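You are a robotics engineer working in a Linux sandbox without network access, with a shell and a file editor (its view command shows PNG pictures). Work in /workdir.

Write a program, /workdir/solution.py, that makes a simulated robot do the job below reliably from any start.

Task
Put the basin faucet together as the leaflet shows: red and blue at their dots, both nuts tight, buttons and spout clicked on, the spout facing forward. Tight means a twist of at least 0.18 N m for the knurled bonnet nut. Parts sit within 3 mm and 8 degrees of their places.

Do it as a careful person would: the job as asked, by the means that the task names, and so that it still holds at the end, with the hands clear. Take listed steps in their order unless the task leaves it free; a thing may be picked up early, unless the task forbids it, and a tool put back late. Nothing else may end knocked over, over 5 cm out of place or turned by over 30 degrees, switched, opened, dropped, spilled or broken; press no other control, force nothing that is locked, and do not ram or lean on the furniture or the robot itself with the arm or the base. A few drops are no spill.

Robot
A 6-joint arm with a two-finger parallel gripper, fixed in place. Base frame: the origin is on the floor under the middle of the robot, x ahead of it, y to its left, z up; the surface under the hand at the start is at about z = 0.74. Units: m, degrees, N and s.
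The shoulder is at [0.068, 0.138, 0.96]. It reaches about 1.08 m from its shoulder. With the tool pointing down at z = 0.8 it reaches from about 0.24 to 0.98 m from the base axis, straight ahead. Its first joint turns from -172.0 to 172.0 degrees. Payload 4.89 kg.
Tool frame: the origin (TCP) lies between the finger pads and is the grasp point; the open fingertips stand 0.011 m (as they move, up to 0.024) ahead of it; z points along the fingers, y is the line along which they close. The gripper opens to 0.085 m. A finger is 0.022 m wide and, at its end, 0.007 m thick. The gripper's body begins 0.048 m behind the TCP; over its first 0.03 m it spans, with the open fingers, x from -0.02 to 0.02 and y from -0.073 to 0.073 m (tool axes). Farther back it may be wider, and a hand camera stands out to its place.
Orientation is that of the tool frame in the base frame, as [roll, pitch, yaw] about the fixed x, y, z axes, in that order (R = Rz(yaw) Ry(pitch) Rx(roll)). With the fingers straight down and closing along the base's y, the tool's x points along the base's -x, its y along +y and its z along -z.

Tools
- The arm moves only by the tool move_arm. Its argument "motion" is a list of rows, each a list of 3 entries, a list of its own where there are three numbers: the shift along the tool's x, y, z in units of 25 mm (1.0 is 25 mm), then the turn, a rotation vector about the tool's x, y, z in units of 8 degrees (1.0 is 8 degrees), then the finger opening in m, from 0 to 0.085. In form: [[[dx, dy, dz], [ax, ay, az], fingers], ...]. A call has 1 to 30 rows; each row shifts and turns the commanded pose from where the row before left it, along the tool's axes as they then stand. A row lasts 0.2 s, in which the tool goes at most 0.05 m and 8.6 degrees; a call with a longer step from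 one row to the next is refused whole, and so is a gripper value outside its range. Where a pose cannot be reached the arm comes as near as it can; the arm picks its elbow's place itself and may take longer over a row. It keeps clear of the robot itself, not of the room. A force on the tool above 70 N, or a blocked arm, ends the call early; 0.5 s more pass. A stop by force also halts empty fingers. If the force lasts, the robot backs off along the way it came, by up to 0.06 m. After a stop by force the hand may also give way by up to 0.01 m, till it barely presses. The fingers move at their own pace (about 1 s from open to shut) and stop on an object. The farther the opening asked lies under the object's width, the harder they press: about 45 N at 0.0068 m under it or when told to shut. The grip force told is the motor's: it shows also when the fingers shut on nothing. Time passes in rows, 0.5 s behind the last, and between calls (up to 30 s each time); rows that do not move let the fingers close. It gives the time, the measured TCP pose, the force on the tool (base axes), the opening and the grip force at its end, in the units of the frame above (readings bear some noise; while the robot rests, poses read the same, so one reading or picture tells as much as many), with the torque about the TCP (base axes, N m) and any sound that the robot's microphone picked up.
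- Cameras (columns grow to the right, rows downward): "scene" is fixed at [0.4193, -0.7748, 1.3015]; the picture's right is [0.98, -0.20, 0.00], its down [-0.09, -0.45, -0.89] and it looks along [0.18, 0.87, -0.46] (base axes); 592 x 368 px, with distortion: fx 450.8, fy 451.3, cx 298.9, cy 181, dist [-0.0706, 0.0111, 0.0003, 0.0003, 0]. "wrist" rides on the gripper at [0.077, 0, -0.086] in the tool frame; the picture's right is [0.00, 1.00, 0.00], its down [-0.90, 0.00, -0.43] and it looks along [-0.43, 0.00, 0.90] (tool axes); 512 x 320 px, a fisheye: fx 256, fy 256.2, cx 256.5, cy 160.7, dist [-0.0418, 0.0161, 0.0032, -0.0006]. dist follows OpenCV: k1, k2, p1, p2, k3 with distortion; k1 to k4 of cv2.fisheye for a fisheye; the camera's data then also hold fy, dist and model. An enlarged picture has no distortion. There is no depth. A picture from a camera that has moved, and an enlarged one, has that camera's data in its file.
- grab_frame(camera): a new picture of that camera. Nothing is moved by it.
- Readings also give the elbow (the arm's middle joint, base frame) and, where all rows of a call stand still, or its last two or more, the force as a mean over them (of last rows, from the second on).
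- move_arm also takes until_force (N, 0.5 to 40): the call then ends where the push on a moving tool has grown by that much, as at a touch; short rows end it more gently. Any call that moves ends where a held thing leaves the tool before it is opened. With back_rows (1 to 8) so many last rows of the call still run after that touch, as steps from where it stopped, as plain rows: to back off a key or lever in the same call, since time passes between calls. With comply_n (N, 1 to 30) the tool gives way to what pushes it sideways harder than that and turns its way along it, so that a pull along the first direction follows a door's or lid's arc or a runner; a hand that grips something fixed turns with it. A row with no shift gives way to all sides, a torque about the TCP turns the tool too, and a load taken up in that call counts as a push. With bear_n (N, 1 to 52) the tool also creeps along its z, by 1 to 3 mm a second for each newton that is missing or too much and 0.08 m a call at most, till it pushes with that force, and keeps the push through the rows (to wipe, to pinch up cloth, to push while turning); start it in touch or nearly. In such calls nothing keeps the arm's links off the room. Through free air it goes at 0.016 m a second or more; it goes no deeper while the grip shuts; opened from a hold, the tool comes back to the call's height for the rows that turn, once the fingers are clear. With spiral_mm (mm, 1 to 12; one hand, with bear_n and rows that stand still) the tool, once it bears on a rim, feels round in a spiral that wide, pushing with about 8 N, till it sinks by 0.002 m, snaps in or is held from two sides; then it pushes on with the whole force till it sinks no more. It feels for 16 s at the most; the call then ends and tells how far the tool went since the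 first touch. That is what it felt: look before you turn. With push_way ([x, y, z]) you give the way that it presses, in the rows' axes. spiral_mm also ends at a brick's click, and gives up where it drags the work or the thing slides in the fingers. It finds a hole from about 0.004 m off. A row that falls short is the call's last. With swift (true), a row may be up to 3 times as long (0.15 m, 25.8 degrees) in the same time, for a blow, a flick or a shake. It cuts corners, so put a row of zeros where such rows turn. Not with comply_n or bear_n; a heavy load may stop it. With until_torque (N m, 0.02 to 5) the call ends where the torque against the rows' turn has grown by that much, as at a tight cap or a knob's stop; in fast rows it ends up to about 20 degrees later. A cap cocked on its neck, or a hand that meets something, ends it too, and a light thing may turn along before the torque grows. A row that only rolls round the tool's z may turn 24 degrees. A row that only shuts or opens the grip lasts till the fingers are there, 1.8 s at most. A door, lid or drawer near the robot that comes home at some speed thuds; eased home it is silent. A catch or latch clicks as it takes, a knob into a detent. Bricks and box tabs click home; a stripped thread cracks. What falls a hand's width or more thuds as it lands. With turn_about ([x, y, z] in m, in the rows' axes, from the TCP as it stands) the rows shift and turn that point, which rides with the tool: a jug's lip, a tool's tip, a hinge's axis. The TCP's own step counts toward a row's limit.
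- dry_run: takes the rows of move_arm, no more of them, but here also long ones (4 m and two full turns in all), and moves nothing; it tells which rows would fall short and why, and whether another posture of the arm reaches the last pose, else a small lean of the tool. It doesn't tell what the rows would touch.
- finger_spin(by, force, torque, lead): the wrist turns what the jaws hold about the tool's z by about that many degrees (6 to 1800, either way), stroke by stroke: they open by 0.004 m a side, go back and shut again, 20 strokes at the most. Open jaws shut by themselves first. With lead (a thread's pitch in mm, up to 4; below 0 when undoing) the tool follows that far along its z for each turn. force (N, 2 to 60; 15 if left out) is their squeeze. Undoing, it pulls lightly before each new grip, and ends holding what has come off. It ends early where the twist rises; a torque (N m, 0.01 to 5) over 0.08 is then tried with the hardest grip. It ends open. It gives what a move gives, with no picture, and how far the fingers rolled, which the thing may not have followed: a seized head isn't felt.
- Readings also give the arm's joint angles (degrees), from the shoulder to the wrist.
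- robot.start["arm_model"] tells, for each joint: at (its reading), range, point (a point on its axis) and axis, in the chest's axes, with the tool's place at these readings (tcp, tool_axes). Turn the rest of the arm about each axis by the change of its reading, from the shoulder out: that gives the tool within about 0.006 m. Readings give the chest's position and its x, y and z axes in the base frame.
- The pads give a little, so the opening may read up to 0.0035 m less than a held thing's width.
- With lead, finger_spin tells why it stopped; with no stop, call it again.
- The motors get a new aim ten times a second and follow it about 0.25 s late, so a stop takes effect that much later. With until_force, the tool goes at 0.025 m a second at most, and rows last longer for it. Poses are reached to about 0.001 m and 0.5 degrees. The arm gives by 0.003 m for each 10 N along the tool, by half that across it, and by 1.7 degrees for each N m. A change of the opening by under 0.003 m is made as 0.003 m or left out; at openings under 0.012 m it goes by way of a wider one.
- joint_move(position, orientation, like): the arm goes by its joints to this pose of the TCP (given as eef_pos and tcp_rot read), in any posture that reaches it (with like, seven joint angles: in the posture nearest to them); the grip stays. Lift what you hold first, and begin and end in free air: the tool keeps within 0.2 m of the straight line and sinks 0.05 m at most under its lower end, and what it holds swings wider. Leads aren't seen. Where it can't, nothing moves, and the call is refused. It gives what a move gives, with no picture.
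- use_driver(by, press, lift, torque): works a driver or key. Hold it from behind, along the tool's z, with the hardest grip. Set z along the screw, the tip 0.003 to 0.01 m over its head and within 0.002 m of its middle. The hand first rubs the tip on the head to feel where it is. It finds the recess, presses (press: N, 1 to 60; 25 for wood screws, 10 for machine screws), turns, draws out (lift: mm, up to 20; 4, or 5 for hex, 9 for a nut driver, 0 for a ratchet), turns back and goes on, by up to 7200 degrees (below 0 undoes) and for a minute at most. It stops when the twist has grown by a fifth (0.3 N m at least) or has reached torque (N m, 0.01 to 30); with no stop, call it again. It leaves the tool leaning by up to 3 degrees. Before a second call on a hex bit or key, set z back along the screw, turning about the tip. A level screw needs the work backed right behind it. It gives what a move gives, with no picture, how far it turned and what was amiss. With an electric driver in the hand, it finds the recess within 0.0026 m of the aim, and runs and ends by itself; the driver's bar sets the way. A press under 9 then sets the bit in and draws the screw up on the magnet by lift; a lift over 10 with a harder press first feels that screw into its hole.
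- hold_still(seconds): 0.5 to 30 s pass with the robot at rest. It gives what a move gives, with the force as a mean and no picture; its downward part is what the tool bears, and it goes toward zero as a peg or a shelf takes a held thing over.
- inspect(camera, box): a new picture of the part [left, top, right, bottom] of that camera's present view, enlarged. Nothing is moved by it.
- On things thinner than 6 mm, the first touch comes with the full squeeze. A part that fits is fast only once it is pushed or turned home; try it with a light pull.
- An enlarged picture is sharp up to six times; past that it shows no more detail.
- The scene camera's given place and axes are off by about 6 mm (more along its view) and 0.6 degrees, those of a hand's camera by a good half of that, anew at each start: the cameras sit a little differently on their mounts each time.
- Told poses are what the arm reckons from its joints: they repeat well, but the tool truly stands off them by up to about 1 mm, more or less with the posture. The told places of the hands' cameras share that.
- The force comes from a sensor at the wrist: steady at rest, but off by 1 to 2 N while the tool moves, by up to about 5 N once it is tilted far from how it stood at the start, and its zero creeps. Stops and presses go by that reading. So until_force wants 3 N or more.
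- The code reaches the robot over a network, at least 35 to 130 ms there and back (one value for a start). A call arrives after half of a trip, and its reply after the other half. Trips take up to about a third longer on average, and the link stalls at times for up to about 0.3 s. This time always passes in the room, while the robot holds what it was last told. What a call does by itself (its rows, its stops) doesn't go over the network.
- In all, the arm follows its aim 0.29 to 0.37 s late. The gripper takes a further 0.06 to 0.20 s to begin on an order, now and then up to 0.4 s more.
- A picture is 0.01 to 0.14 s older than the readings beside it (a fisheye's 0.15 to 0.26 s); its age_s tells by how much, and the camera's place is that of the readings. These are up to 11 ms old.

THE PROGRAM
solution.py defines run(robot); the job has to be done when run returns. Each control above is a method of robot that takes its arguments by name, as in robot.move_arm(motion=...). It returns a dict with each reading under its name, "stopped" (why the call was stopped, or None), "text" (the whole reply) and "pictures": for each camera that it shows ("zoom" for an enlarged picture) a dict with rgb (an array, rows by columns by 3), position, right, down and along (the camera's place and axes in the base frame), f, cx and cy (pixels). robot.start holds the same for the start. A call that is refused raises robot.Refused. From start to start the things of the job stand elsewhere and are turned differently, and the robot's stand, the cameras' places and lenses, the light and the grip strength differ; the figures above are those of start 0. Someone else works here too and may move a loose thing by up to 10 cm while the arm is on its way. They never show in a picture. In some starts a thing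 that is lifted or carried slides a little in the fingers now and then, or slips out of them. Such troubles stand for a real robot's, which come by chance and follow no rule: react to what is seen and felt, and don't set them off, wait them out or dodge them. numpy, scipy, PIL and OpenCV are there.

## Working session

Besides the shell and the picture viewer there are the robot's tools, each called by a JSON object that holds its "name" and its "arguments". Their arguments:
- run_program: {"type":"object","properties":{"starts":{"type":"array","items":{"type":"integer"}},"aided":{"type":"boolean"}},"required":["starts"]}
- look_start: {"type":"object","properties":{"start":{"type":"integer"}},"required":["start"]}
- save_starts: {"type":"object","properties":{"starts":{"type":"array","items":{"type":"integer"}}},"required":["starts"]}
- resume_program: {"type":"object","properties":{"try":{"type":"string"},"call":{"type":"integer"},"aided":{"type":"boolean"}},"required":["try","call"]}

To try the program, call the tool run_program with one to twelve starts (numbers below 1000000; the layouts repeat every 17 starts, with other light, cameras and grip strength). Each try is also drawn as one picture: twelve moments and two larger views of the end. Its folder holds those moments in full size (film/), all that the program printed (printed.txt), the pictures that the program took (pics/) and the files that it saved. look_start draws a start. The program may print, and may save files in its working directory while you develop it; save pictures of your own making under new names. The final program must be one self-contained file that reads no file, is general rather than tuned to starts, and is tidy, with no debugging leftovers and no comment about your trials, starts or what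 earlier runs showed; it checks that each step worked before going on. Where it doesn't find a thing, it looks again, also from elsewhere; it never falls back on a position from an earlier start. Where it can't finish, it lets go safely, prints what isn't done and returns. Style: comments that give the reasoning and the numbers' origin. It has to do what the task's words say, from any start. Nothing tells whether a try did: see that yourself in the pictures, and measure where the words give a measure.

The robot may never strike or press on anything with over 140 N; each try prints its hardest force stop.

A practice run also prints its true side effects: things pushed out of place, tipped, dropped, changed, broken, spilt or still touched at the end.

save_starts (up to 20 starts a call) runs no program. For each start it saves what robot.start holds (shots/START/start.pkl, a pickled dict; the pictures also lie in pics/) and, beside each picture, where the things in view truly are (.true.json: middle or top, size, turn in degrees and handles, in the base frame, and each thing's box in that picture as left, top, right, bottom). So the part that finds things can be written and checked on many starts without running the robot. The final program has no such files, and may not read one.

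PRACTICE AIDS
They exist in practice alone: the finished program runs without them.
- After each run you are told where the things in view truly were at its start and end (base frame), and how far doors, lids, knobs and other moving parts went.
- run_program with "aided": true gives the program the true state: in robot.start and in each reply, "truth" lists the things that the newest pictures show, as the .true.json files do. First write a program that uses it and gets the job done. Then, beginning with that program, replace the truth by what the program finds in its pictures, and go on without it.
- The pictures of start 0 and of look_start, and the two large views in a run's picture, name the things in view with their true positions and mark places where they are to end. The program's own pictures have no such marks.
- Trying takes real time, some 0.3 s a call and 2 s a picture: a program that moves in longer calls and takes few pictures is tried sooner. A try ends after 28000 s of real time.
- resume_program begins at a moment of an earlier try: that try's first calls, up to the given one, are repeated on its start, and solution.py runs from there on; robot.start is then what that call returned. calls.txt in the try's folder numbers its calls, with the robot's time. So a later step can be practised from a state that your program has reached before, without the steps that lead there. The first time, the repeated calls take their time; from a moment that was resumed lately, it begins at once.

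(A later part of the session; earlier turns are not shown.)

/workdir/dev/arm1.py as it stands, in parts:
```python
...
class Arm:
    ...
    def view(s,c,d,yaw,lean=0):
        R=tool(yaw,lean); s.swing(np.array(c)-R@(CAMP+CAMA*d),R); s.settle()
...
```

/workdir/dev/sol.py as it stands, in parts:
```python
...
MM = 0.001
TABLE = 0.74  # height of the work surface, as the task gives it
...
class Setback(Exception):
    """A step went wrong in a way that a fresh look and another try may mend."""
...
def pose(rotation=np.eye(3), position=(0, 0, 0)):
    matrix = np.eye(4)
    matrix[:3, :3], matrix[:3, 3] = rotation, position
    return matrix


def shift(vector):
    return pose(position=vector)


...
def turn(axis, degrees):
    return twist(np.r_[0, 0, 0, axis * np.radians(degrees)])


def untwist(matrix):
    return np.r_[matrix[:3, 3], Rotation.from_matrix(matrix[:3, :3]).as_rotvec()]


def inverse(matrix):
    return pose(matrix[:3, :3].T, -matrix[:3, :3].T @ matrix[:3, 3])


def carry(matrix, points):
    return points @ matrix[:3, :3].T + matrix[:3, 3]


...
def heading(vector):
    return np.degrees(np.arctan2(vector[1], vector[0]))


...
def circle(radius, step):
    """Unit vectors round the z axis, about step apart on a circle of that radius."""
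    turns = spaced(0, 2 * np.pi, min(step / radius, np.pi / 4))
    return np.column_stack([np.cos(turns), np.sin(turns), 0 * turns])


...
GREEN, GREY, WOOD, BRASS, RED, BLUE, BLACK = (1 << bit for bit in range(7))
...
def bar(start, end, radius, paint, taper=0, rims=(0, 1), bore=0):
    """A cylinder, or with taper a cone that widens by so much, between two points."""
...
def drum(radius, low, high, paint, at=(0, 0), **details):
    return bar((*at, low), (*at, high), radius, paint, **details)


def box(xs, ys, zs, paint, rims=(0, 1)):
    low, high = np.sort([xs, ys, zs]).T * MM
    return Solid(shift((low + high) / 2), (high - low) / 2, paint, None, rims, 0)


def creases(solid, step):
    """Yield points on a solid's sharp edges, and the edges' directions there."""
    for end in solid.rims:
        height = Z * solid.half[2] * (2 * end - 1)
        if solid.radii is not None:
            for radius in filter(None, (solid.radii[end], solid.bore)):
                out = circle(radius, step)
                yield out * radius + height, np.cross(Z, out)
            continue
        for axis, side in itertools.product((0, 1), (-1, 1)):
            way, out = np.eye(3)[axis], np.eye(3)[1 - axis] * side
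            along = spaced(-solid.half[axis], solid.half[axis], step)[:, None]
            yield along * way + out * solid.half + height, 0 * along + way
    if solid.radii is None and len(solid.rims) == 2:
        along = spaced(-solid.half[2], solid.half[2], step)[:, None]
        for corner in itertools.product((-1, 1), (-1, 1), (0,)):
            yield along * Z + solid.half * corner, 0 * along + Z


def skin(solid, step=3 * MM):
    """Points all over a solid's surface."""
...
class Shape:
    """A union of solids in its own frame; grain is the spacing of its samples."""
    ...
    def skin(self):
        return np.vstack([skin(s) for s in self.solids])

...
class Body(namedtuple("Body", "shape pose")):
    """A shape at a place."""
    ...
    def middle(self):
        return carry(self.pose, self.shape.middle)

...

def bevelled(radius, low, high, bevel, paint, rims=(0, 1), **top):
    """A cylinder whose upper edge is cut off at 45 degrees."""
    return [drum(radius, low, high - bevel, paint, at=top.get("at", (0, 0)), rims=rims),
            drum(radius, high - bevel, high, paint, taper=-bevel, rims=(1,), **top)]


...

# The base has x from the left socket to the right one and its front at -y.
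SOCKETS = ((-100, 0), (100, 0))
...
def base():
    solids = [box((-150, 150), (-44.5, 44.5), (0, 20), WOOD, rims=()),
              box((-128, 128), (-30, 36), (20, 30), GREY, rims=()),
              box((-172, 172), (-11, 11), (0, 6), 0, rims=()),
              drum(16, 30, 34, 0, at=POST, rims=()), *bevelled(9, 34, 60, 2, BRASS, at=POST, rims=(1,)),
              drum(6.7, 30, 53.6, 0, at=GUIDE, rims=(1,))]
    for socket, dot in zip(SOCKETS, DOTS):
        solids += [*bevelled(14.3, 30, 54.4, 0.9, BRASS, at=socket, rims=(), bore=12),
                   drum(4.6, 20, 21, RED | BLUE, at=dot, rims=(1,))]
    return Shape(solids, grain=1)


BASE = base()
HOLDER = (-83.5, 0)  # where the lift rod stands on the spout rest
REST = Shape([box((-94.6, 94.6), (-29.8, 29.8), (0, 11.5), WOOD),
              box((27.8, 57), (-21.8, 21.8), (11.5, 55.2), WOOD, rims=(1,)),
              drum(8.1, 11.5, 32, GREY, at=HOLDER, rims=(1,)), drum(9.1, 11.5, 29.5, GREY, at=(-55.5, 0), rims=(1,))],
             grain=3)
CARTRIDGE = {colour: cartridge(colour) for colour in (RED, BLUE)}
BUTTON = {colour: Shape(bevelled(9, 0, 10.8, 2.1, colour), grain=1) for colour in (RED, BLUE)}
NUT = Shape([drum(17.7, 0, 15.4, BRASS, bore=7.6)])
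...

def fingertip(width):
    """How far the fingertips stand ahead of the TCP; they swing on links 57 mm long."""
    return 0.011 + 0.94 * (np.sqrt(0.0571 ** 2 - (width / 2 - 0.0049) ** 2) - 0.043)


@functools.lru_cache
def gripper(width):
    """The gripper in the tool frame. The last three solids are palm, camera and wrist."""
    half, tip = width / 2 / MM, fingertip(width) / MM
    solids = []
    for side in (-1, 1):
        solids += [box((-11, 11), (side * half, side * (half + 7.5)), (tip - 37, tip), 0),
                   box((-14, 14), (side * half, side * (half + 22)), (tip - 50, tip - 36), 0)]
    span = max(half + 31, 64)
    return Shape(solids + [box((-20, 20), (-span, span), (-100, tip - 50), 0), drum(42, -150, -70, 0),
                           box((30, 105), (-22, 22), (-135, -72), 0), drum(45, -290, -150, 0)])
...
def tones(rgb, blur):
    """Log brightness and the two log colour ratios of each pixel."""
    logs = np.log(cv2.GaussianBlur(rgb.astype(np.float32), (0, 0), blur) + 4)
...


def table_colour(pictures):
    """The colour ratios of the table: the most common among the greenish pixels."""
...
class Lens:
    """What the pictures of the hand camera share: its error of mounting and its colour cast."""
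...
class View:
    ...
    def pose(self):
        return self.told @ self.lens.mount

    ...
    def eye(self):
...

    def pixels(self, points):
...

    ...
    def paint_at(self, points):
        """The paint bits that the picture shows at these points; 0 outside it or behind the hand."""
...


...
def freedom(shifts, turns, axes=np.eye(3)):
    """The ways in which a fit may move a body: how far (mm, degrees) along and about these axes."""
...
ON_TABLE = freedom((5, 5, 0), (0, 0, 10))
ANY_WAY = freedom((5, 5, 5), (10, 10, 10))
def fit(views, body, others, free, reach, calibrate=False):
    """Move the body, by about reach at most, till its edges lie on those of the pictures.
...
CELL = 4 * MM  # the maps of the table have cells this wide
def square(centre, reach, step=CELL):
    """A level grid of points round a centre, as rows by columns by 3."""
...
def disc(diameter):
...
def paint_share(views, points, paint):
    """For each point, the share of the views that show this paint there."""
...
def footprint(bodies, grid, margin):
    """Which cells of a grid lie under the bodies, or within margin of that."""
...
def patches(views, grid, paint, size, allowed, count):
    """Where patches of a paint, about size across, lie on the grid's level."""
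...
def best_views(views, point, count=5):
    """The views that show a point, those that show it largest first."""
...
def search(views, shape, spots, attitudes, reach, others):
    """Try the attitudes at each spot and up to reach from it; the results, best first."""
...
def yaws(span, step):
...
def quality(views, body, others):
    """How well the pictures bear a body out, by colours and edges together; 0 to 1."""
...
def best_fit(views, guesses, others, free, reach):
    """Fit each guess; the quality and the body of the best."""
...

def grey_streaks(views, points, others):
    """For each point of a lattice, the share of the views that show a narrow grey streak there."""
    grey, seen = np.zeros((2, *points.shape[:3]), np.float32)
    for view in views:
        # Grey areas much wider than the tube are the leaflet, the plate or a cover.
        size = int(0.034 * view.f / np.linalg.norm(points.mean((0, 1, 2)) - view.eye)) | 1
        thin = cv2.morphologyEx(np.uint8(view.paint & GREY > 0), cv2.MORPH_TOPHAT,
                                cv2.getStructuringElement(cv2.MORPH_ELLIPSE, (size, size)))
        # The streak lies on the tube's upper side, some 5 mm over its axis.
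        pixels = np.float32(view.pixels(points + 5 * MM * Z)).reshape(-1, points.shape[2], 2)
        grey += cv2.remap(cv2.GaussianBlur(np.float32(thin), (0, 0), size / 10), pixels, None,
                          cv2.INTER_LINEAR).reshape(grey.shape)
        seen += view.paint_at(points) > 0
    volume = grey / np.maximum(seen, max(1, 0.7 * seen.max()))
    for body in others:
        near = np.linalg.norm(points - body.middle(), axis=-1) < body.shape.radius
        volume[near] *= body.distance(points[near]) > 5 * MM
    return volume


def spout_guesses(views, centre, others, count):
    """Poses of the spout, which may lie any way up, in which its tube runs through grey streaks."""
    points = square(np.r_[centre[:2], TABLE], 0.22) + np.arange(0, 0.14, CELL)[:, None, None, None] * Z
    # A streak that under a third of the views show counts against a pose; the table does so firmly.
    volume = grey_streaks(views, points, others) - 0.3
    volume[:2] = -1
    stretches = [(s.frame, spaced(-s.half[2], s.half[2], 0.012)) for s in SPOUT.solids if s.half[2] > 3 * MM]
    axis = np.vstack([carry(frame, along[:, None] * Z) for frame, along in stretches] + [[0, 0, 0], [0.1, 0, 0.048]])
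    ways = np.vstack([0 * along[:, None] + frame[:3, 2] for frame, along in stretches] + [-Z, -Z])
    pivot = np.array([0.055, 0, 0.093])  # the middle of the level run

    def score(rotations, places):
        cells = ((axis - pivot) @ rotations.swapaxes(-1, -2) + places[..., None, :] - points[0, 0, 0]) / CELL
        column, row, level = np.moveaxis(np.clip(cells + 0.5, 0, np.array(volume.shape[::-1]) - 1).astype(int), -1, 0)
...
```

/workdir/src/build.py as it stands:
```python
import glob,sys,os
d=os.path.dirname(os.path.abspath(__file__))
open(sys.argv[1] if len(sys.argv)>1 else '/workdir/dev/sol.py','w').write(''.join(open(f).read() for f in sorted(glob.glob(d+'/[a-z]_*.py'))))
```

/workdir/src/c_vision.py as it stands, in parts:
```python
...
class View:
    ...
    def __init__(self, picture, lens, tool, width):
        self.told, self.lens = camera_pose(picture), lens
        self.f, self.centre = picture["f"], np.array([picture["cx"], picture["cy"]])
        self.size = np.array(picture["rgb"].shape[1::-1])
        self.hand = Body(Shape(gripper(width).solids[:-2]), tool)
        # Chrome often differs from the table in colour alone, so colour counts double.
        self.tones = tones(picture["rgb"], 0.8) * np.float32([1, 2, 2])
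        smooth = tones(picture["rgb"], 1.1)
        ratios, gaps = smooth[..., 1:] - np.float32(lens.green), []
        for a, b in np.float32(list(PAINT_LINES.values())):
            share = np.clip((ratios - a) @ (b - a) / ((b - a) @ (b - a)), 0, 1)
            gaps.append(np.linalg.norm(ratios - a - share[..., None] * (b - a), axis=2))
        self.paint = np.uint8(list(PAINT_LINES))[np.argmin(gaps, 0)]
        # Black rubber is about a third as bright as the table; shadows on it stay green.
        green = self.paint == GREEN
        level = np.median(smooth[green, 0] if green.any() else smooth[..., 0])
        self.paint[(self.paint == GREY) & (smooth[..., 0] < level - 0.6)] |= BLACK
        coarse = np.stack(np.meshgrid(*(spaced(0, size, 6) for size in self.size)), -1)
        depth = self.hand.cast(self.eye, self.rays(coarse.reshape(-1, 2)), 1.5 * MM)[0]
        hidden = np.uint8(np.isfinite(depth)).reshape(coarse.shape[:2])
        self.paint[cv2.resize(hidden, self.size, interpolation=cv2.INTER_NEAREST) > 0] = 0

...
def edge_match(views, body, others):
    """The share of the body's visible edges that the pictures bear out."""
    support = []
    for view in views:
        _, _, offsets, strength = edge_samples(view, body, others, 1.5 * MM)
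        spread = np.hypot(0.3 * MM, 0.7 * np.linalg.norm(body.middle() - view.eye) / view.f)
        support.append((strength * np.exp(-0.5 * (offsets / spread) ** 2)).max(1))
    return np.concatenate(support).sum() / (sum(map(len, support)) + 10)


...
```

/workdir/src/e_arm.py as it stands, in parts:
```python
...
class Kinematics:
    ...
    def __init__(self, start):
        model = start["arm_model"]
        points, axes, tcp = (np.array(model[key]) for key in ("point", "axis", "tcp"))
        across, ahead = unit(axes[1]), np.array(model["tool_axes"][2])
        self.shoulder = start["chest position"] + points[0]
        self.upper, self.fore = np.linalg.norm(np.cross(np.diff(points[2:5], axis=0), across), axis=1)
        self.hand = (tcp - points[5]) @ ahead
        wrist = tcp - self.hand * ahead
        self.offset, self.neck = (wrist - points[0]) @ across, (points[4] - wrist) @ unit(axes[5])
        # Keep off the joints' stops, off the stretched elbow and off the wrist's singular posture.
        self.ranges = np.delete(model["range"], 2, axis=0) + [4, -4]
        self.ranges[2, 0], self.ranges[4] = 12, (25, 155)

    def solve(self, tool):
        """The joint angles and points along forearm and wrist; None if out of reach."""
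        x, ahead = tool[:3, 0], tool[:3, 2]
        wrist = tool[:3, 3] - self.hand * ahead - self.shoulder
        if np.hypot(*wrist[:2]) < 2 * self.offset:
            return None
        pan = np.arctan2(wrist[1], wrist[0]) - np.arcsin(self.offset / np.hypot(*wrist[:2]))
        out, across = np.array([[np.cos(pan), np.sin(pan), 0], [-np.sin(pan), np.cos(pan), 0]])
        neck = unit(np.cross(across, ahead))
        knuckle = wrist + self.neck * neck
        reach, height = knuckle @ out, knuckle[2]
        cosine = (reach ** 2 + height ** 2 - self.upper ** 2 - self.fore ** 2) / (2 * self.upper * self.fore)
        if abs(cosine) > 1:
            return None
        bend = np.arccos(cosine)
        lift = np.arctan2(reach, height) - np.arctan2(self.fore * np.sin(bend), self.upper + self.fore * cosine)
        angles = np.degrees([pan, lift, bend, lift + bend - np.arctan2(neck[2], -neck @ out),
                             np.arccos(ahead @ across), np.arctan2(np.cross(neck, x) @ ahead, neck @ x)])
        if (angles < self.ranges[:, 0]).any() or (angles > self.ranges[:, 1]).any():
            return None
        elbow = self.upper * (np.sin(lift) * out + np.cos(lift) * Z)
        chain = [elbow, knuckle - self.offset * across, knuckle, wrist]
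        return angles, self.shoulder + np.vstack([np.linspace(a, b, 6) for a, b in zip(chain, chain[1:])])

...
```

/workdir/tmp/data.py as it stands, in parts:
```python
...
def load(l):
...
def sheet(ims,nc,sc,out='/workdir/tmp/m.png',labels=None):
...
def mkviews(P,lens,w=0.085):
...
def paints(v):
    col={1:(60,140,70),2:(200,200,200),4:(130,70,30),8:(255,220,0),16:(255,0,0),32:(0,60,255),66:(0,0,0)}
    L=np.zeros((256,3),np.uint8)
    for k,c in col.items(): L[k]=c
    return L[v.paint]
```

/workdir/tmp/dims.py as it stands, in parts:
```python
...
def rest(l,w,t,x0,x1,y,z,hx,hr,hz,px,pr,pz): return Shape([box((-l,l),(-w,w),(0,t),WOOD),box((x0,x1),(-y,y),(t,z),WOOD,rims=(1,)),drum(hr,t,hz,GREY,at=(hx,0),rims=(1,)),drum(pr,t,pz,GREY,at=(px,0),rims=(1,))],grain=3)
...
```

```bash
cd /workdir; python3 - <<'E'
p='/workdir/src/b_things.py'; s=open(p).read()
a=s.index('def bevelled'); b=s.index('# The base has x from')
s=s[:a]+'''# A line in a part on which both pads can bear, the part's width across it, and
# the steps in degrees in which the closing direction can go round that line.
Hold = namedtuple("Hold", "start end width step")


class Part(Shape):
    """A piece of the kit.

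    mark is the paint by which it is first noticed and the size of that patch;
    period is the turn about z after which it is the same again (0: it is round);
    fingertips is their height on it in the working grip, from above on the first hold.
    """

    def __init__(self, solids, mark, period, holds, fingertips, grain=1):
        super().__init__(solids, grain)
        self.mark, self.size, self.period, self.fingertips = mark[0], mark[1] * MM, period, fingertips * MM
        self.holds = [Hold(np.array(a) * MM, np.array(b) * MM, width * MM, step) for a, b, width, step in holds]


def upright_hold(low, high, width, step=15):
    return (0, 0, low), (0, 0, high), width, step


def bevelled(radius, low, high, bevel, paint, rims=(0, 1), at=(0, 0), bore=0, underbore=0):
    """A cylinder whose upper edge is cut off at 45 degrees, with the holes in its top and its foot."""
    return [drum(radius, low, high - bevel, paint, at, rims=rims, bore=underbore),
            drum(radius, high - bevel, high, paint, at, taper=-bevel, rims=(1,), bore=bore)]


def cartridge(colour):
    """A body with a coloured band, a neck, a square stem for the handle and a pin for the button."""
    solids = [drum(9.9, 0, 4.3, 0, rims=(0,)), drum(9.9, 4.3, 16.2, colour), drum(9.9, 16.2, 20.7, BRASS, rims=(1,)),
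              *bevelled(7, 20.7, 37.1, 1.3, BRASS), box((-4.4, 4.4), (-4.4, 4.4), (37.1, 52.3), BRASS),
              *bevelled(2.9, 52.3, 60, 1.5, BRASS)]
    return Part(solids, (BRASS, 16), 90, [upright_hold(38, 52, 8.8, 90), upright_hold(1, 20, 19.8)], 39)


def handle():
    """A square hub with a square hole and four arms that end in knobs."""
    solids = [box((-10.3, 10.3), (-10.3, 10.3), (0, 15.4), GREY)._replace(bore=5.5 * MM),
              box((-5, 5), (-5, 5), (14, 15.4), 0, rims=(1,))]
    for way in (X, Y, -X, -Y):
        a, b, c, d, e = (reach * way + 8 * Z for reach in (10, 20.3, 23, 25.5, 28.4))
        solids += [bar(a, b, 3.6, GREY, rims=()), bar(b, c, 3.4, GREY, taper=2.1, rims=()),
                   bar(c, d, 5.5, GREY), bar(d, e, 5.5, GREY, taper=-3, rims=(1,))]
    return Part(solids, (GREY, 40), 90, [upright_hold(5.5, 10.5, 56.8, 90)], 2)


def spout():
    """A tube that rises from its socket, runs 100 mm along x and turns down to the nozzle."""
    quarter = np.linspace(0, np.pi / 2, 5)
    line = ([(0, 0, 29.5)] + [(25 - 25 * np.cos(a), 0, 68 + 25 * np.sin(a)) for a in quarter]
            + [(86 + 14 * np.sin(a), 0, 79 + 14 * np.cos(a)) for a in quarter] + [(100, 0, 61)])
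    solids = [drum(15, 0, 26, GREY, bore=11), drum(15, 26, 29.5, GREY, taper=-4, rims=()),
              drum(12.3, 48, 61, GREY, at=(100, 0)), *(bar(a, b, 11.3, GREY, rims=()) for a, b in zip(line, line[1:]))]
    return Part(solids, (GREY, 22), 360, [upright_hold(34, 70, 22.8, 180), upright_hold(34, 70, 22.8),
                                          ((25, 0, 93), (86, 0, 93), 22.8, 15)], 64, grain=2)


'''+s[b:]
a=s.index('BUTTON = {'); b=s.index('def fingertip')
s=s[:a]+'''BUTTON = {colour: Part(bevelled(9, 0, 10.8, 2.1, colour), (colour, 18), 0, [upright_hold(0, 8.7, 18)], 2)
          for colour in (RED, BLUE)}
NUT = Part([drum(17.7, 0, 12, BRASS, rims=(0,), bore=14.5), drum(17.7, 12, 15.4, BRASS, rims=(1,), bore=7.6)],
           (BRASS, 36), 0, [upright_hold(0, 15.4, 36.4)], 3, grain=1.5)
COVER = Part(bevelled(21.9, 0, 40.2, 2, GREY, bore=7.7, underbore=19.5), (GREY, 40), 0,
             [upright_hold(0, 38, 43.7)], 22, grain=1.5)
HANDLE = handle()
SEAL = Part([drum(15.5, 0, 8, BLACK, bore=9.5)], (BLACK, 30), 0, [upright_hold(0, 8, 31)], 1.5)
SPOUT = spout()
ROD = Part([drum(2.3, 0, 67, GREY, rims=(0,)), *bevelled(6.9, 67, 81.3, 2.2, GREY)], (GREY, 14), 0,
           [upright_hold(67, 79, 13.7)], 64)

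# Large things come first: once found, they explain patches that small ones might be taken for.
KIT = {"spout": SPOUT, "lift rod": ROD, "hot cover": COVER, "cold cover": COVER, "hot nut": NUT, "cold nut": NUT,
       "hot cartridge": CARTRIDGE[RED], "cold cartridge": CARTRIDGE[BLUE], "hot button": BUTTON[RED],
       "cold button": BUTTON[BLUE], "seal": SEAL, "hot handle": HANDLE, "cold handle": HANDLE}


'''+s[b:]
s=s.replace('''*bevelled(14.3, 30, 54.4, 0.9, BRASS, at=socket, rims=(), bore=12)''','''*bevelled(14.3, 30, 54.4, 0.9, BRASS, rims=(), at=socket, bore=12)''')
open(p,'w').write(s)

p='/workdir/src/a_geometry.py'; s=open(p).read()
s=s.replace('''            for radius in filter(None, (solid.radii[end], solid.bore)):
''','''            for radius in filter(None, (solid.radii[end], solid.bore * (end == solid.rims[0] or solid.bore < 0.012))):
''') if False else s
open(p,'w').write(s)
E
cat > src/f_world.py <<'E'


# ------------------------------------------------- what stands where

class Table:
    """A map of the work surface: where it is bare, and how high the clutter behind it may stand."""

    def __init__(self, views, centre):
        self.grid = square(np.r_[centre[:2], TABLE], 0.85)
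        seen = np.any([view.paint_at(self.grid) == GREEN for view in views], 0)
        self.bare = cv2.morphologyEx(np.uint8(seen), cv2.MORPH_OPEN, disc(0.02)) > 0
        wide = cv2.findNonZero(cv2.morphologyEx(np.uint8(self.bare), cv2.MORPH_OPEN, disc(0.06)))
        if wide is None:
            raise Setback("no table in sight")
        self.top = cv2.fillConvexPoly(np.uint8(self.bare * 0), cv2.convexHull(wide), 1) > 0
        self.rise = np.zeros(self.bare.shape)

    def at(self, layer, points):
        cells = ((points - self.grid[0, 0])[..., :2] / CELL + 0.5).astype(int).clip(0, len(layer) - 1)
        return layer[cells[..., 1], cells[..., 0]]

    def mark_clutter(self, base, known):
        """What is neither bare, nor known, nor as small as a part is the leaflet, a box or the wall."""
        strange = np.uint8(~self.bare & ~footprint(known, self.grid, 0.025))
        clutter = cv2.morphologyEx(strange, cv2.MORPH_OPEN, disc(0.07))
        self.top &= cv2.dilate(clutter, disc(0.02)) == 0
        # The leaflet leans back at some 55 degrees and is 0.27 m high, like the tallest of the rest.
        back = base.pose[:3, 1]
        behind = (clutter > 0) & ((self.grid - base.middle()) @ back > 0)
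        depth = np.cumprod([self.at(behind, self.grid - way * back) for way in np.arange(0, 0.17, CELL)], 0).sum(0)
        self.rise = np.minimum(depth * CELL * np.tan(np.radians(62)), 0.3)

    def gap(self, points):
        """How high the points stand over the table and the clutter."""
        return points[..., 2] - TABLE - self.at(self.rise, points)


class Room:
    """The things that the arm has to keep clear of, as a cloud of points over the table's map."""

    AMPLE = 0.03  # more room than this isn't told apart

    def __init__(self, kinematics, table, bodies):
        self.kinematics, self.table = kinematics, table
        self.points = np.vstack([body.skin() for body in bodies] + [[0, 0, 0]])
        self.tree = cKDTree(self.points, balanced_tree=False)

    def gap(self, points):
        return (self.table.gap(points) if self.table else points[..., 2] - TABLE).min()

    def distance(self, body):
        """From a body to the nearest thing."""
        local = carry(inverse(body.pose), self.points)
        low, high = body.shape.corners.min(0) - self.AMPLE, body.shape.corners.max(0) + self.AMPLE
        near = local[((local > low) & (local < high)).all(1)]
        return body.shape.distance(near).min(initial=self.AMPLE)

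    def clearance(self, tool, width, spare=4):
        """The least room round hand and forearm at a pose; below 0 where they touch or don't reach."""
        posture = self.kinematics.solve(tool, spare)
        hand = Body(gripper(width), tool)
        corners = carry(tool, hand.shape.corners)
        # The first two solids are the fingers, which may come close to the table.
        if posture is None or self.gap(corners[:16]) < 0.5 * MM:
            return -1
        # Forearm and wrist are under 0.055 m in radius.
        links = min(self.tree.query(posture[1], distance_upper_bound=0.1)[0].min(), self.gap(posture[1])) - 0.055
        least = min(links, self.gap(corners[16:]))
        return least if least < 0 else min(least, self.distance(hand))

    def top_near(self, places):
        """The height of the tallest thing within 0.14 m of these places, to allow for one that was moved."""
        apart = cKDTree(places[:, :2]).query(self.points[:, :2], distance_upper_bound=0.14)[0]
        return self.points[np.isfinite(apart), 2].max(initial=TABLE)


class World:
    """The things by name, as last seen. Parts that are in the hand or lost have no entry."""

    def __init__(self, kinematics):
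        self.kinematics, self.table, self.things, self.mounted = kinematics, None, {}, set()

    def others(self, *names):
        return [body for name, body in self.things.items() if name not in names]

    def room(self, *without):
        return Room(self.kinematics, self.table, self.others(*without))

    def free_spot(self, name):
        """A place with bare table all round, well within reach and not far from that part."""
        table = self.table
        free = table.top & ~footprint(self.others(name), table.grid, 0.01)
        space = cv2.distanceTransform(np.uint8(free), cv2.DIST_L2, 5) * CELL
        reach = np.linalg.norm((table.grid - self.kinematics.shoulder)[..., :2], axis=-1)
        away = np.linalg.norm(table.grid - self.things[name].middle(), axis=-1)
        score = np.minimum(space, 0.12) - np.maximum(abs(reach - 0.62) - 0.12, 0) - 0.04 * away
        return table.grid[np.unravel_index(score.argmax(), score.shape)]
E
python3 - <<'E'
p='/workdir/src/e_arm.py'; s=open(p).read()
s=s.replace('''        # Keep off the joints' stops, off the stretched elbow and off the wrist's singular posture.
        self.ranges = np.delete(model["range"], 2, axis=0) + [4, -4]
        self.ranges[2, 0], self.ranges[4] = 12, (25, 155)

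    def solve(self, tool):
        """The joint angles and points along forearm and wrist; None if out of reach."""
''','''        # Keep off the stretched elbow and off the wrist's singular posture.
        self.ranges = np.delete(model["range"], 2, axis=0)
        self.ranges[2, 0], self.ranges[4] = 8, (20, 160)

    def solve(self, tool, spare=4):
        """The joint angles, with spare degrees to their stops, and points along forearm and wrist; or None."""
''')
s=s.replace("if (angles < self.ranges[:, 0]).any() or (angles > self.ranges[:, 1]).any():","if (angles - spare < self.ranges[:, 0]).any() or (angles + spare > self.ranges[:, 1]).any():")
open(p,'w').write(s)
p='/workdir/src/b_things.py'; s=open(p).read()
a=s.index('@functools.lru_cache')
s=s[:a]+'''@functools.lru_cache
def gripper(width):
    """The gripper in the tool frame: two fingers, two knuckles, palm, coupling, camera and wrist."""
    half, tip = width / 2 / MM, fingertip(width) / MM
    span = max(half + 31, 64)
    return Shape([*(box((-11, 11), (side * half, side * (half + 7.5)), (tip - 37, tip), 0) for side in (-1, 1)),
                  *(box((-14, 14), (side * half, side * (half + 22)), (tip - 50, tip - 36), 0) for side in (-1, 1)),
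                  box((-20, 20), (-span, span), (-100, tip - 50), 0), drum(42, -150, -70, 0),
                  box((30, 105), (-22, 22), (-135, -72), 0), drum(45, -290, -150, 0)])
'''
open(p,'w').write(s)
p='/workdir/src/d_search.py'; s=open(p).read()
s=s.replace('''def grey_streaks(''','''def base_guess(views, table):
    """The base, from two patches of brass on wood that lie as far apart as its sockets."""
    wood = cv2.blur(paint_share(views, table.grid + 0.02 * Z, WOOD), (25, 25)) > 0.1
    spots = patches(views, table.grid + 0.045 * Z, BRASS, 0.026, table.top & wood, 12)
    found = [result for left, right in itertools.permutations(spots, 2)
             if abs(np.linalg.norm(right - left) - (SOCKETS[1][0] - SOCKETS[0][0]) * MM) < 0.02
             for result in search(views, BASE, [(left + right) / 2],
                                  [turn(Z, heading(right - left) + more) for more in (-3, 0, 3)], 0.012, [])]
    return max(found, key=lambda result: result[0], default=(0, None))


def grey_streaks(''')
s=s.replace('''def spout_guesses(views, centre, others, count):''','''def spout_guesses(views, table, centre, others, count):''')
s=s.replace('''    volume = grey_streaks(views, points, others) - 0.3
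''','''    volume = grey_streaks(views, points, others) * table.at(table.top, points) - 0.3
''')
open(p,'w').write(s)
E
python3 src/build.py; cd tmp; cat > t2.py <<'E'
from data import *
from sol import *
import time
def truth(T,n): return [np.array(t['centre']) for t in T if n in t['name']]
for l in map(int,sys.argv[1:]):
    P,T=load(l); P=P[1:]; t0=time.time()
    lens=Lens(table_colour(P[:5])); V=mkviews(P,lens); S=V[:10]; C=V[10:]
    tb=Table(S[:5],np.array([0.4,0.5,0])); sc,b=base_guess(S[:5],tb); b0=b; t1=time.time()
    b=fit(V,b,[],ON_TABLE,6*MM,True); b=fit(V,b,[],ON_TABLE,2*MM,True)
    print(l,'base',round(sc,2),round(quality(S,b,[]),2),untwist(b.pose)[[0,1,5]]*[1e3,1e3,57.3],(untwist(b.pose)-untwist(b0.pose))[[0,1,5]]*[1e3,1e3,57.3],untwist(lens.mount)*1e3,round(t1-t0,1),round(time.time()-t1,1))
    t0=time.time(); O=[b]; tb=Table(S,b.middle()); grid=tb.grid
    R=search(S,REST,patches(S,grid+0.012*Z,WOOD,0.08,tb.top&~footprint(O,grid,0.01),2),yaws(360,15),0.06,O)
    q,r=best_fit(V,[x[1] for x in R[:3]],O,ON_TABLE,10*MM); O.append(r); tb.mark_clutter(b,O)
    print('  rest',np.round([x[0] for x in R[:3]],2),round(q,2),[(r.middle()-c)[:2]*1e3 for c in truth(T,'rest')],round(time.time()-t0,1)); t0=time.time()
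    G0=spout_guesses(S,tb,r.middle(),O,1)[0]; print('  first',(G0.middle()-truth(T,'faucet')[0])*1e3,end=''); G=spout_guesses(C,tb,G0.middle(),O,12); t1=time.time()
    F=[fit(C,g,O,ANY_WAY,6*MM) for g in G]; Qs=[quality(C,f,O) for f in F]; sp=F[np.argmax(Qs)]; O.append(sp)
    print('  spout',(np.array(Qs)*100).astype(int),(sp.middle()-truth(T,'faucet')[0])*1e3,round(t1-t0,1),round(time.time()-t1,1)); t0=time.time()
    rod=fit(C,Body(ROD,r.pose@shift(np.r_[HOLDER,12]*MM)),O,freedom((2,2,0),(4,4,0)),4*MM); print('  rod',round(quality(C,rod,O),2),end=' '); O.append(rod)
    for n,s in (('cover',COVER),('nut',NUT),('red valve',CARTRIDGE[RED]),('blue valve',CARTRIDGE[BLUE]),('red index',BUTTON[RED]),('blue index',BUTTON[BLUE]),('seal',SEAL),('handle',HANDLE)):
        for k in range(2 if n in('cover','nut','handle') else 1):
            A=yaws(90,15) if s is HANDLE else [np.eye(4)]
            R=search(S,s,patches(S,grid+(s.middle[2]*1.5 if n[-5:]!='valve' else 0.03)*Z,s.mark,s.size,tb.top&~footprint(O,grid,0.005),6),A,0.012,O)
            F=[]
            for sc,x in R:
                if all(np.linalg.norm(x.middle()-y.middle())>0.01 for _,y in F) and len(F)<4:
                    vs=best_views(S,x.middle()); F.append(best_fit(vs,[x],O,ON_TABLE,3*MM))
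            F.sort(key=lambda f:-f[0]); x=F[0][1]; O.append(x)
            nxt=[y[0] for y in F if min(np.linalg.norm((y[1].middle()-c)[:2]) for c in truth(T,n))>0.03]+[0]
            e=min(np.linalg.norm((x.middle()-c)[:2]) for c in truth(T,n))*1e3
            print(n[:5],f'{F[0][0]:.2f}/{nxt[0]:.2f} {e:.1f}'+('!!!' if e>5 else ''),end='; ')
    print(round(time.time()-t0,1),flush=True)
    pickle.dump((lens.mount,[o.pose for o in O],tb),open(f'w{l}.pkl','wb'))
E
export OMP_NUM_THREADS=1 OPENBLAS_NUM_THREADS=1; (python3 t2.py 0 1 2 3 4 5 6 7 8 >o1.txt 2>&1 &  python3 t2.py 9 10 11 12 13 14 15 16 >o2.txt 2>&1; wait); cat o1.txt o2.txt
```

```text
0 base 0.82 0.7 [654.83 209.1  -78.59] [ 2.21 -0.15  1.57] [-0.6  -2.39 -0.04 -5.46  0.14 -6.29] 4.5 0.7
  rest [0.84 0.83 0.81] 0.65 [array([ 0.92, -1.34])] 4.7
  first [-206.19   10.87  -63.86]  spout [27 29 25 25 29 26 25 27 38 27 33 27] [34.45 -6.67  2.94] 3.8 3.8
  rod 0.48 cover 0.73/0.44 1.5; cover 0.72/0.44 1.1; nut 0.74/0.36 0.8; nut 0.73/0.36 0.8; red v 0.59/0.26 0.5; blue  0.58/0.18 0.9; red i 0.66/0.00 0.5; blue  0.74/0.00 1.1; seal 0.52/0.24 1.4; handl 0.73/0.43 0.9; handl 0.72/0.43 1.4; 12.0
1 base 0.77 0.66 [553.78 604.41 -11.93] [ 3.78 -0.09 -0.39] [-1.24  0.65  0.28  2.5  -0.86 -3.95] 5.4 0.7
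  rest [0.85 0.81 0.79] 0.58 [array([-3.93,  3.37])] 3.7
  first [-16.01   8.77  -5.28]  spout [52 50 48 44 47 38 40 44 42 43 40 39] [-1.1   3.21 -1.18] 3.5 3.4
  rod 0.45 cover 0.74/0.42 4.3; cover 0.72/0.42 4.6; nut 0.78/0.34 5.8!!!; nut 0.72/0.38 3.7; red v 0.56/0.26 3.8; blue  0.59/0.17 4.1; red i 0.65/0.00 4.4; blue  0.77/0.00 4.5; seal 0.63/0.37 4.2; handl 0.73/0.41 4.7; handl 0.69/0.41 3.7; 11.5
2 base 0.83 0.63 [449.47 454.5  -13.52] [ 0.47 -1.5  -1.06] [-1.05  1.71  4.23  5.75  2.8   4.46] 4.1 0.8
  rest [0.78 0.77 0.75] 0.61 [array([0.29, 0.24])] 4.8
  first [ 1.98  1.65 -1.3 ]  spout [56 49 55 49 46 47 40 43 38 45 38 42] [ 2.85  1.57 -6.04] 3.9 4.9
  rod 0.68 cover 0.65/0.38 1.3; cover 0.63/0.42 1.6; nut 0.66/0.38 2.3; nut 0.65/0.38 0.4; red v 0.47/0.23 0.8; blue  0.54/0.17 0.9; red i 0.61/0.00 0.4; blue  0.70/0.44 0.5; seal 0.54/0.28 1.5; handl 0.67/0.30 0.6; handl 0.63/0.30 1.7; 11.1
3 base 0.76 0.63 [447.88 673.31  -6.28] [1.63 2.81 0.38] [-5.58 -0.52  2.92 -7.46  8.31  2.57] 3.2 0.7
  rest [0.81 0.76 0.75] 0.57 [array([0.11, 2.08])] 3.9
  first [-145.2  -147.63  -12.84]  spout [42 44 43 40 45 41 40 40 43 44 42 42] [-3.68 24.17 -0.81] 3.8 3.1
  rod 0.65 cover 0.69/0.43 0.9; cover 0.69/0.49 2.4; nut 0.73/0.40 1.3; nut 0.71/0.40 1.8; red v 0.58/0.25 2.5; blue  0.59/0.24 1.4; red i 0.61/0.00 2.1; blue  0.69/0.38 3.0; seal 0.71/0.03 1.6; handl 0.71/0.13 2.8; handl 0.69/0.13 6.8!!!; 10.0
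4 base 0.76 0.64 [593.72 576.82 -14.23] [-4.78 -1.68 -0.46] [-0.8  -0.46  4.61  5.87  5.86 -4.8 ] 5.4 0.7
  rest [0.89 0.88 0.72] 0.55 [array([-0.2 ,  2.93])] 4.6
  first [0.87 1.32 2.28]  spout [48 47 48 38 39 40 39 35 35 39 35 34] [-0.36 -0.79  1.24] 3.8 3.6
  rod 0.4 cover 0.68/0.45 2.2; cover 0.67/0.45 3.4; nut 0.71/0.35 5.2!!!; nut 0.67/0.35 4.1; red v 0.49/0.23 4.4; blue  0.52/0.17 4.3; red i 0.53/0.00 3.5; blue  0.71/0.00 4.6; Traceback (most recent call last):
  File "/workdir/tmp/t2.py", line 26, in <module>
    vs=best_views(S,x.middle()); F.append(best_fit(vs,[x],O,ON_TABLE,3*MM))
                                          ~~~~~~~~^^^^^^^^^^^^^^^^^^^^^^^^
  File "/workdir/dev/sol.py", line 701, in best_fit
    fitted = [fit(views, guess, others, free, reach) for guess in guesses]
              ~~~^^^^^^^^^^^^^^^^^^^^^^^^^^^^^^^^^^^
  File "/workdir/dev/sol.py", line 583, in fit
    lens = views[0].lens
           ~~~~~^^^
IndexError: list index out of range
9 base 0.82 0.7 [266.18 678.53   6.91] [-4.32 -1.47  1.53] [ 0.61 -3.33  0.04  1.87  4.26 -4.12] 3.9 0.8
  rest [0.84 0.81 0.81] 0.74 [array([0.13, 0.17])] 5.0
  first [ 1.29 -1.64  1.98]  spout [64 65 59 54 62 42 44 40 49 45 51 53] [-2.83 -1.4  -2.34] 4.2 4.0
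  rod 0.66 cover 0.73/0.30 2.0; cover 0.73/0.42 0.1; nut 0.78/0.39 0.7; nut 0.77/0.39 0.2; red v 0.57/0.26 0.4; blue  0.60/0.15 0.4; red i 0.58/0.00 0.3; blue  0.80/0.00 1.0; seal 0.62/0.23 0.7; handl 0.77/0.29 0.5; handl 0.71/0.36 0.2; 10.1
10 base 0.79 0.6 [224.95 621.06  11.08] [2.45 1.06 0.8 ] [-5.33 -0.86  3.24 -6.3   5.5   1.83] 7.8 0.8
  rest [0.88 0.84 0.71] 0.64 [array([-0.2 ,  1.29])] 4.5
  first [-1.91  3.17 -0.87]  spout [69 55 58 43 42 44 40 55 58 42 52 36] [-0.39  4.94 -0.83] 3.7 3.7
  rod 0.67 cover 0.67/0.37 1.2; cover 0.66/0.37 1.9; nut 0.68/0.33 1.7; nut 0.66/0.33 0.8; red v 0.45/0.23 1.4; blue  0.49/0.19 2.5; red i 0.60/0.00 1.9; blue  0.63/0.39 1.9; seal 0.65/0.27 2.0; handl 0.65/0.39 2.5; handl 0.61/0.39 0.9; 11.6
11 base 0.86 0.69 [337.58 690.82   2.53] [-4.17  4.82 -0.07] [ 1.55 -0.63  1.6  -3.33 10.26 -1.4 ] 6.7 0.7
  rest [0.92 0.87 0.79] 0.64 [array([-4.26,  0.03])] 4.2
  first [-6.69  3.43 -5.25]  spout [51 50 42 47 40 44 39 36 38 39 39 37] [ 0.52  6.12 -3.08] 3.4 3.3
  rod 0.46 cover 0.76/0.41 4.3; cover 0.71/0.41 3.6; nut 0.77/0.39 4.2; nut 0.76/0.39 2.6; red v 0.52/0.26 3.0; blue  0.64/0.16 3.8; red i 0.66/0.00 3.4; blue  0.83/0.47 4.1; seal 0.60/0.06 4.0; handl 0.75/0.42 4.1; handl 0.69/0.42 2.8; 10.6
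12 base 0.78 0.65 [429.41 532.54  -7.75] [1.41 4.54 0.54] [-1.3   0.9  -8.46 -5.76  2.06 -1.51] 4.4 0.8
  rest [0.74 0.73 0.72] 0.61 [array([-0.08,  0.13])] 4.3
  first [-4.68 -2.1   5.01]  spout [57 54 54 43 39 38 35 35 34 33 31 33] [ 1.69 -0.67 -0.39] 3.6 3.6
  rod 0.68 cover 0.69/0.41 0.9; cover 0.65/0.41 1.6; nut 0.67/0.36 1.1; nut 0.65/0.36 2.0; red v 0.50/0.24 1.7; blue  0.40/0.20 0.6; red i 0.59/0.00 0.6; blue  0.72/0.43 0.9; seal 0.48/0.05 1.7; handl 0.73/0.50 1.3; handl 0.68/0.50 0.5; 10.1
13 base 0.81 0.69 [404.33 504.89 -11.07] [ 0.83 -0.61  0.46] [-2.83  3.62 -3.48  8.86  1.49 -0.9 ] 3.8 0.7
  rest [0.78 0.73 0.72] 0.67 [array([ 0.18, -0.16])] 4.8
  first [-3.29 -3.45 -3.37]  spout [56 49 42 41 42 36 40 38 46 39 38 39] [-3.79 -0.69 -2.53] 3.7 3.7
  rod 0.73 cover 0.71/0.34 1.0; cover 0.70/0.34 2.2; nut 0.79/0.36 0.7; nut 0.69/0.36 0.3; red v 0.45/0.26 1.1; blue  0.55/0.14 1.3; red i 0.62/0.00 0.4; blue  0.78/0.44 0.7; seal 0.07/0.07 976.6!!!; handl 0.74/0.56 0.9; handl 0.71/0.56 1.4; 9.2
14 base 0.79 0.63 [642.69 320.04 -38.3 ] [-2.81  4.04  0.43] [ -1.27  -4.1    6.4  -15.27  10.17  -9.11] 5.8 0.8
  rest [0.85 0.79 0.72] 0.67 [array([ 1.15, -0.38])] 5.0
  first [-2.29  1.82 -1.23]  spout [62 51 51 47 43 50 40 40 49 44 44 40] [-4.44  1.22  1.03] 3.9 4.0
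  rod 0.56 cover 0.71/0.37 1.4; cover 0.71/0.37 0.9; nut 0.76/0.40 3.6; nut 0.75/0.40 0.5; red v 0.49/0.22 1.7; blue  0.60/0.16 1.8; red i 0.65/0.00 1.2; blue  0.71/0.33 2.1; seal 0.59/0.05 0.4; handl 0.73/0.40 3.5; handl 0.72/0.41 2.1; 12.3
15 base 0.83 0.7 [663.77 266.1  -38.86] [-0.23  2.1   1.41] [-0.33 -2.4   6.38 -3.    2.26 -0.14] 5.5 0.7
  rest [0.81 0.81 0.81] 0.71 [array([0.25, 0.07])] 4.7
  first [-3.21 -2.56  0.22]  spout [61 62 48 45 57 55 46 38 57 38 49 47] [-1.57 -0.87 -3.58] 3.4 3.2
  rod 0.69 cover 0.73/0.32 1.1; cover 0.70/0.38 1.1; nut 0.79/0.38 0.8; nut 0.75/0.38 0.4; red v 0.61/0.26 1.2; blue  0.61/0.18 1.0; red i 0.69/0.00 1.1; blue  0.79/0.31 0.4; seal 0.61/0.05 1.1; handl 0.73/0.37 1.0; handl 0.71/0.30 0.7; 10.6
16 base 0.9 0.7 [589.65 377.73 -33.31] [-2.35  0.23  0.38] [ 1.4  -5.89  1.9  -7.34  0.85 -3.64] 5.5 0.8
  rest [0.78 0.77 0.67] 0.67 [array([-0.63, -0.4 ])] 4.2
  first [-1.69  3.96 -4.33]  spout [62 54 46 52 42 49 42 38 49 43 41 38] [-0.73  3.4  -1.75] 3.7 3.8
  rod 0.76 cover 0.73/0.33 1.8; cover 0.70/0.36 1.6; nut 0.78/0.36 0.8; nut 0.77/0.36 0.9; red v 0.61/0.25 0.9; blue  0.68/0.14 1.0; red i 0.66/0.00 0.9; blue  0.80/0.39 1.3; seal 0.56/0.32 1.0; handl 0.75/0.39 1.0; handl 0.73/0.37 1.4; 9.3
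```

```bash
cd /workdir/tmp; cat > t.py <<'E'
from data import *
from sol import *
ims=[]
for l in (0,1,2,3,9,10,11,12,13,14,15,16):
    P,T=load(l); m,O,tb=pickle.load(open(f'w{l}.pkl','rb'))
    I=np.zeros((*tb.bare.shape,3),np.uint8); I[tb.bare]=(30,90,30); I[tb.top&tb.bare]=(60,160,60); I[tb.top&~tb.bare]=(255,255,255); I[...,2]|=np.uint8(tb.rise/0.3*255)
    for t in T:
        c=((np.array(t['centre'])-tb.grid[0,0])[:2]/CELL).astype(int); cv2.circle(I,tuple(c.tolist()),2,(255,0,0) if 'seal' not in t['name'] else (255,255,0),-1)
    ims.append(I[::-1])
sheet(ims,4,0.85,labels=(0,1,2,3,9,10,11,12,13,14,15,16))
E
python3 t.py
```

```text
(no output)
```

View /workdir/tmp/m.png

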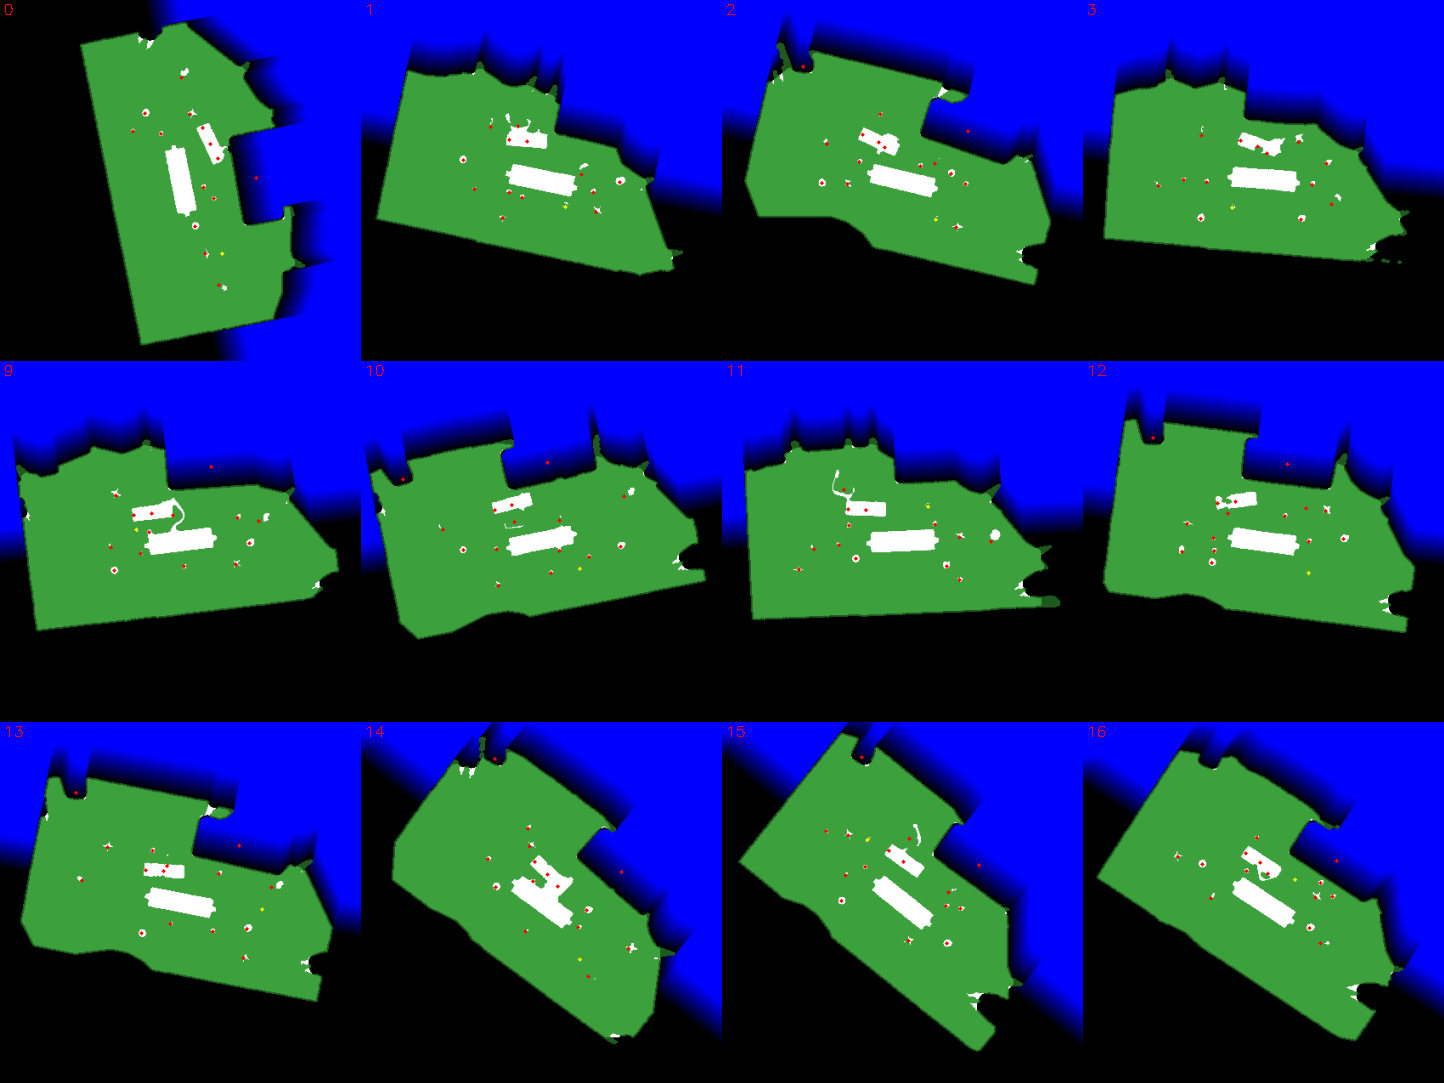

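```bash
cd /workdir/tmp; cat > t.py <<'E'
from data import *
from sol import *
ims=[]
for l in (13,12,4,0,2,14,3,9):
    P,T=load(l); P=P[1:]; lens=Lens(table_colour(P[:5])); V=mkviews(P[:10],lens)
    c=np.array([t['centre'] for t in T if 'seal' in t['name']][0]); 
    for v in best_views(V,c,3):
        u=v.pixels(c).astype(int); sl=np.s_[max(u[1]-20,0):u[1]+20,max(u[0]-20,0):u[0]+20]
        ims+=[v.rgb[sl],paints(v)[sl]]
        t=tones(v.rgb,1.1)[sl].reshape(-1,3); k=t[:,0].argsort()[:60]
        print(l,(t[k].mean(0)-np.r_[np.median(t[:,0]),lens.green]).round(2),np.median(t[:,0]).round(2),np.median(tones(v.rgb,1.1)[v.paint==GREEN,0]).round(2),end=' | ')
    print()
sheet(ims,12,2.5)
E
python3 t.py
```

```text
13 [-1.04  0.09  0.02] 4.59 4.7 | 13 [-1.21  0.08  0.01] 4.64 4.71 | 13 [-1.1   0.06 -0.  ] 4.78 4.86 | 
12 [-0.93  0.11  0.04] 4.69 4.76 | 12 [-1.26  0.09  0.03] 4.77 4.81 | 12 [-0.98  0.06  0.01] 4.8 4.87 | 
4 [-0.91  0.09  0.06] 4.71 4.81 | 4 [-1.24  0.07  0.05] 4.68 4.71 | 4 [-1.01  0.1   0.07] 4.53 4.8 | 
0 [-1.07  0.08  0.05] 4.74 4.84 | 0 [-1.    0.11  0.07] 4.8 4.95 | 0 [-1.4   0.07  0.06] 4.99 4.99 | 
2 [-0.91  0.09  0.05] 4.84 5.04 | 2 [-1.23  0.06  0.04] 4.89 5.04 | 2 [-0.9   0.07  0.04] 4.95 5.05 | 
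14 [-1.15  0.08  0.04] 4.69 4.76 | 14 [-1.01  0.11  0.05] 4.61 4.74 | 14 [-1.81  0.05  0.02] 4.63 4.62 | 
3 [-1.3   0.09  0.03] 4.88 5.01 | 3 [-1.11  0.09  0.03] 4.62 5.03 | 3 [-0.96  0.11  0.05] 5.1 5.09 | 
9 [-1.12  0.09  0.04] 4.78 4.76 | 9 [-1.16  0.08  0.03] 4.56 4.86 | 9 [-1.42  0.06  0.01] 4.7 4.76 | 
```

```bash
cd /workdir; python3 - <<'E'
p='/workdir/src/c_vision.py'; s=open(p).read()
s=s.replace('''        # Black rubber is about a third as bright as the table; shadows on it stay green.
''','''        # Black rubber is about a third as bright as the table; what is tinged green may be mere shadow.
''')
s=s.replace('''        self.paint[(self.paint == GREY) & (smooth[..., 0] < level - 0.6)] |= BLACK
''','''        self.paint[(self.paint & (GREEN | GREY) > 0) & (smooth[..., 0] < level - 0.55 - 0.15 * green)] |= BLACK
''')
s=s.replace('''    lens = views[0].lens
''','''    if not views:
        return body
    lens = views[0].lens
''')
s=s.replace("    support = []\n","    support = [[]]\n")
open(p,'w').write(s)
p='/workdir/src/f_world.py'; s=open(p).read()
s=s.replace("view.paint_at(self.grid) == GREEN for","view.paint_at(self.grid) & GREEN for")
open(p,'w').write(s)
E
python3 src/build.py; cd tmp; sed -i 's/66:(0,0,0)/66:(0,0,0),65:(0,50,0)/' data.py; cat > t.py <<'E'
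from data import *
from sol import *
ims=[]
for l in (0,3):
    P,T=load(l); P=P[1:]; lens=Lens(table_colour(P[:5])); V=mkviews(P,lens); m,O,tb=pickle.load(open(f'w{l}.pkl','rb')); lens.mount=m
    B=[Body(BASE,O[0]),Body(REST,O[1])]
    t=[t for t in T if 'faucet' in t['name']][0]; print(t, len(V))
    pts=square(np.r_[B[1].middle()[:2],TABLE],0.22)+np.arange(0,0.14,CELL)[:,None,None,None]*Z
    for S in (V[:10],V[10:]):
        vol=grey_streaks(S,pts,B)*tb.at(tb.top,pts)
        for a,b in ((2,8),(8,20),(20,35)):
            I=np.uint8(vol[a:b].max(0).clip(0,1)*255); I=np.dstack([I]*3); c=((np.array(t['centre'])-pts[0,0,0])[:2]/CELL).astype(int); I[c[1],c[0]]=(255,0,0); ims.append(I[::-1])
sheet(ims,6,2.2)
E
python3 t.py
```

```text
{'name': 'faucet spout', 'centre': [0.833, 0.315, 0.799], 'size': [0.03, 0.127, 0.104], 'yaw': -169.0, 'tilt': 7, 'foot_top_z': [0.74, 0.859]} 17
{'name': 'faucet spout', 'centre': [0.465, 0.803, 0.779], 'size': [0.03, 0.127, 0.104], 'yaw': -98.0, 'tilt': 20, 'foot_top_z': [0.708, 0.849]} 15
```

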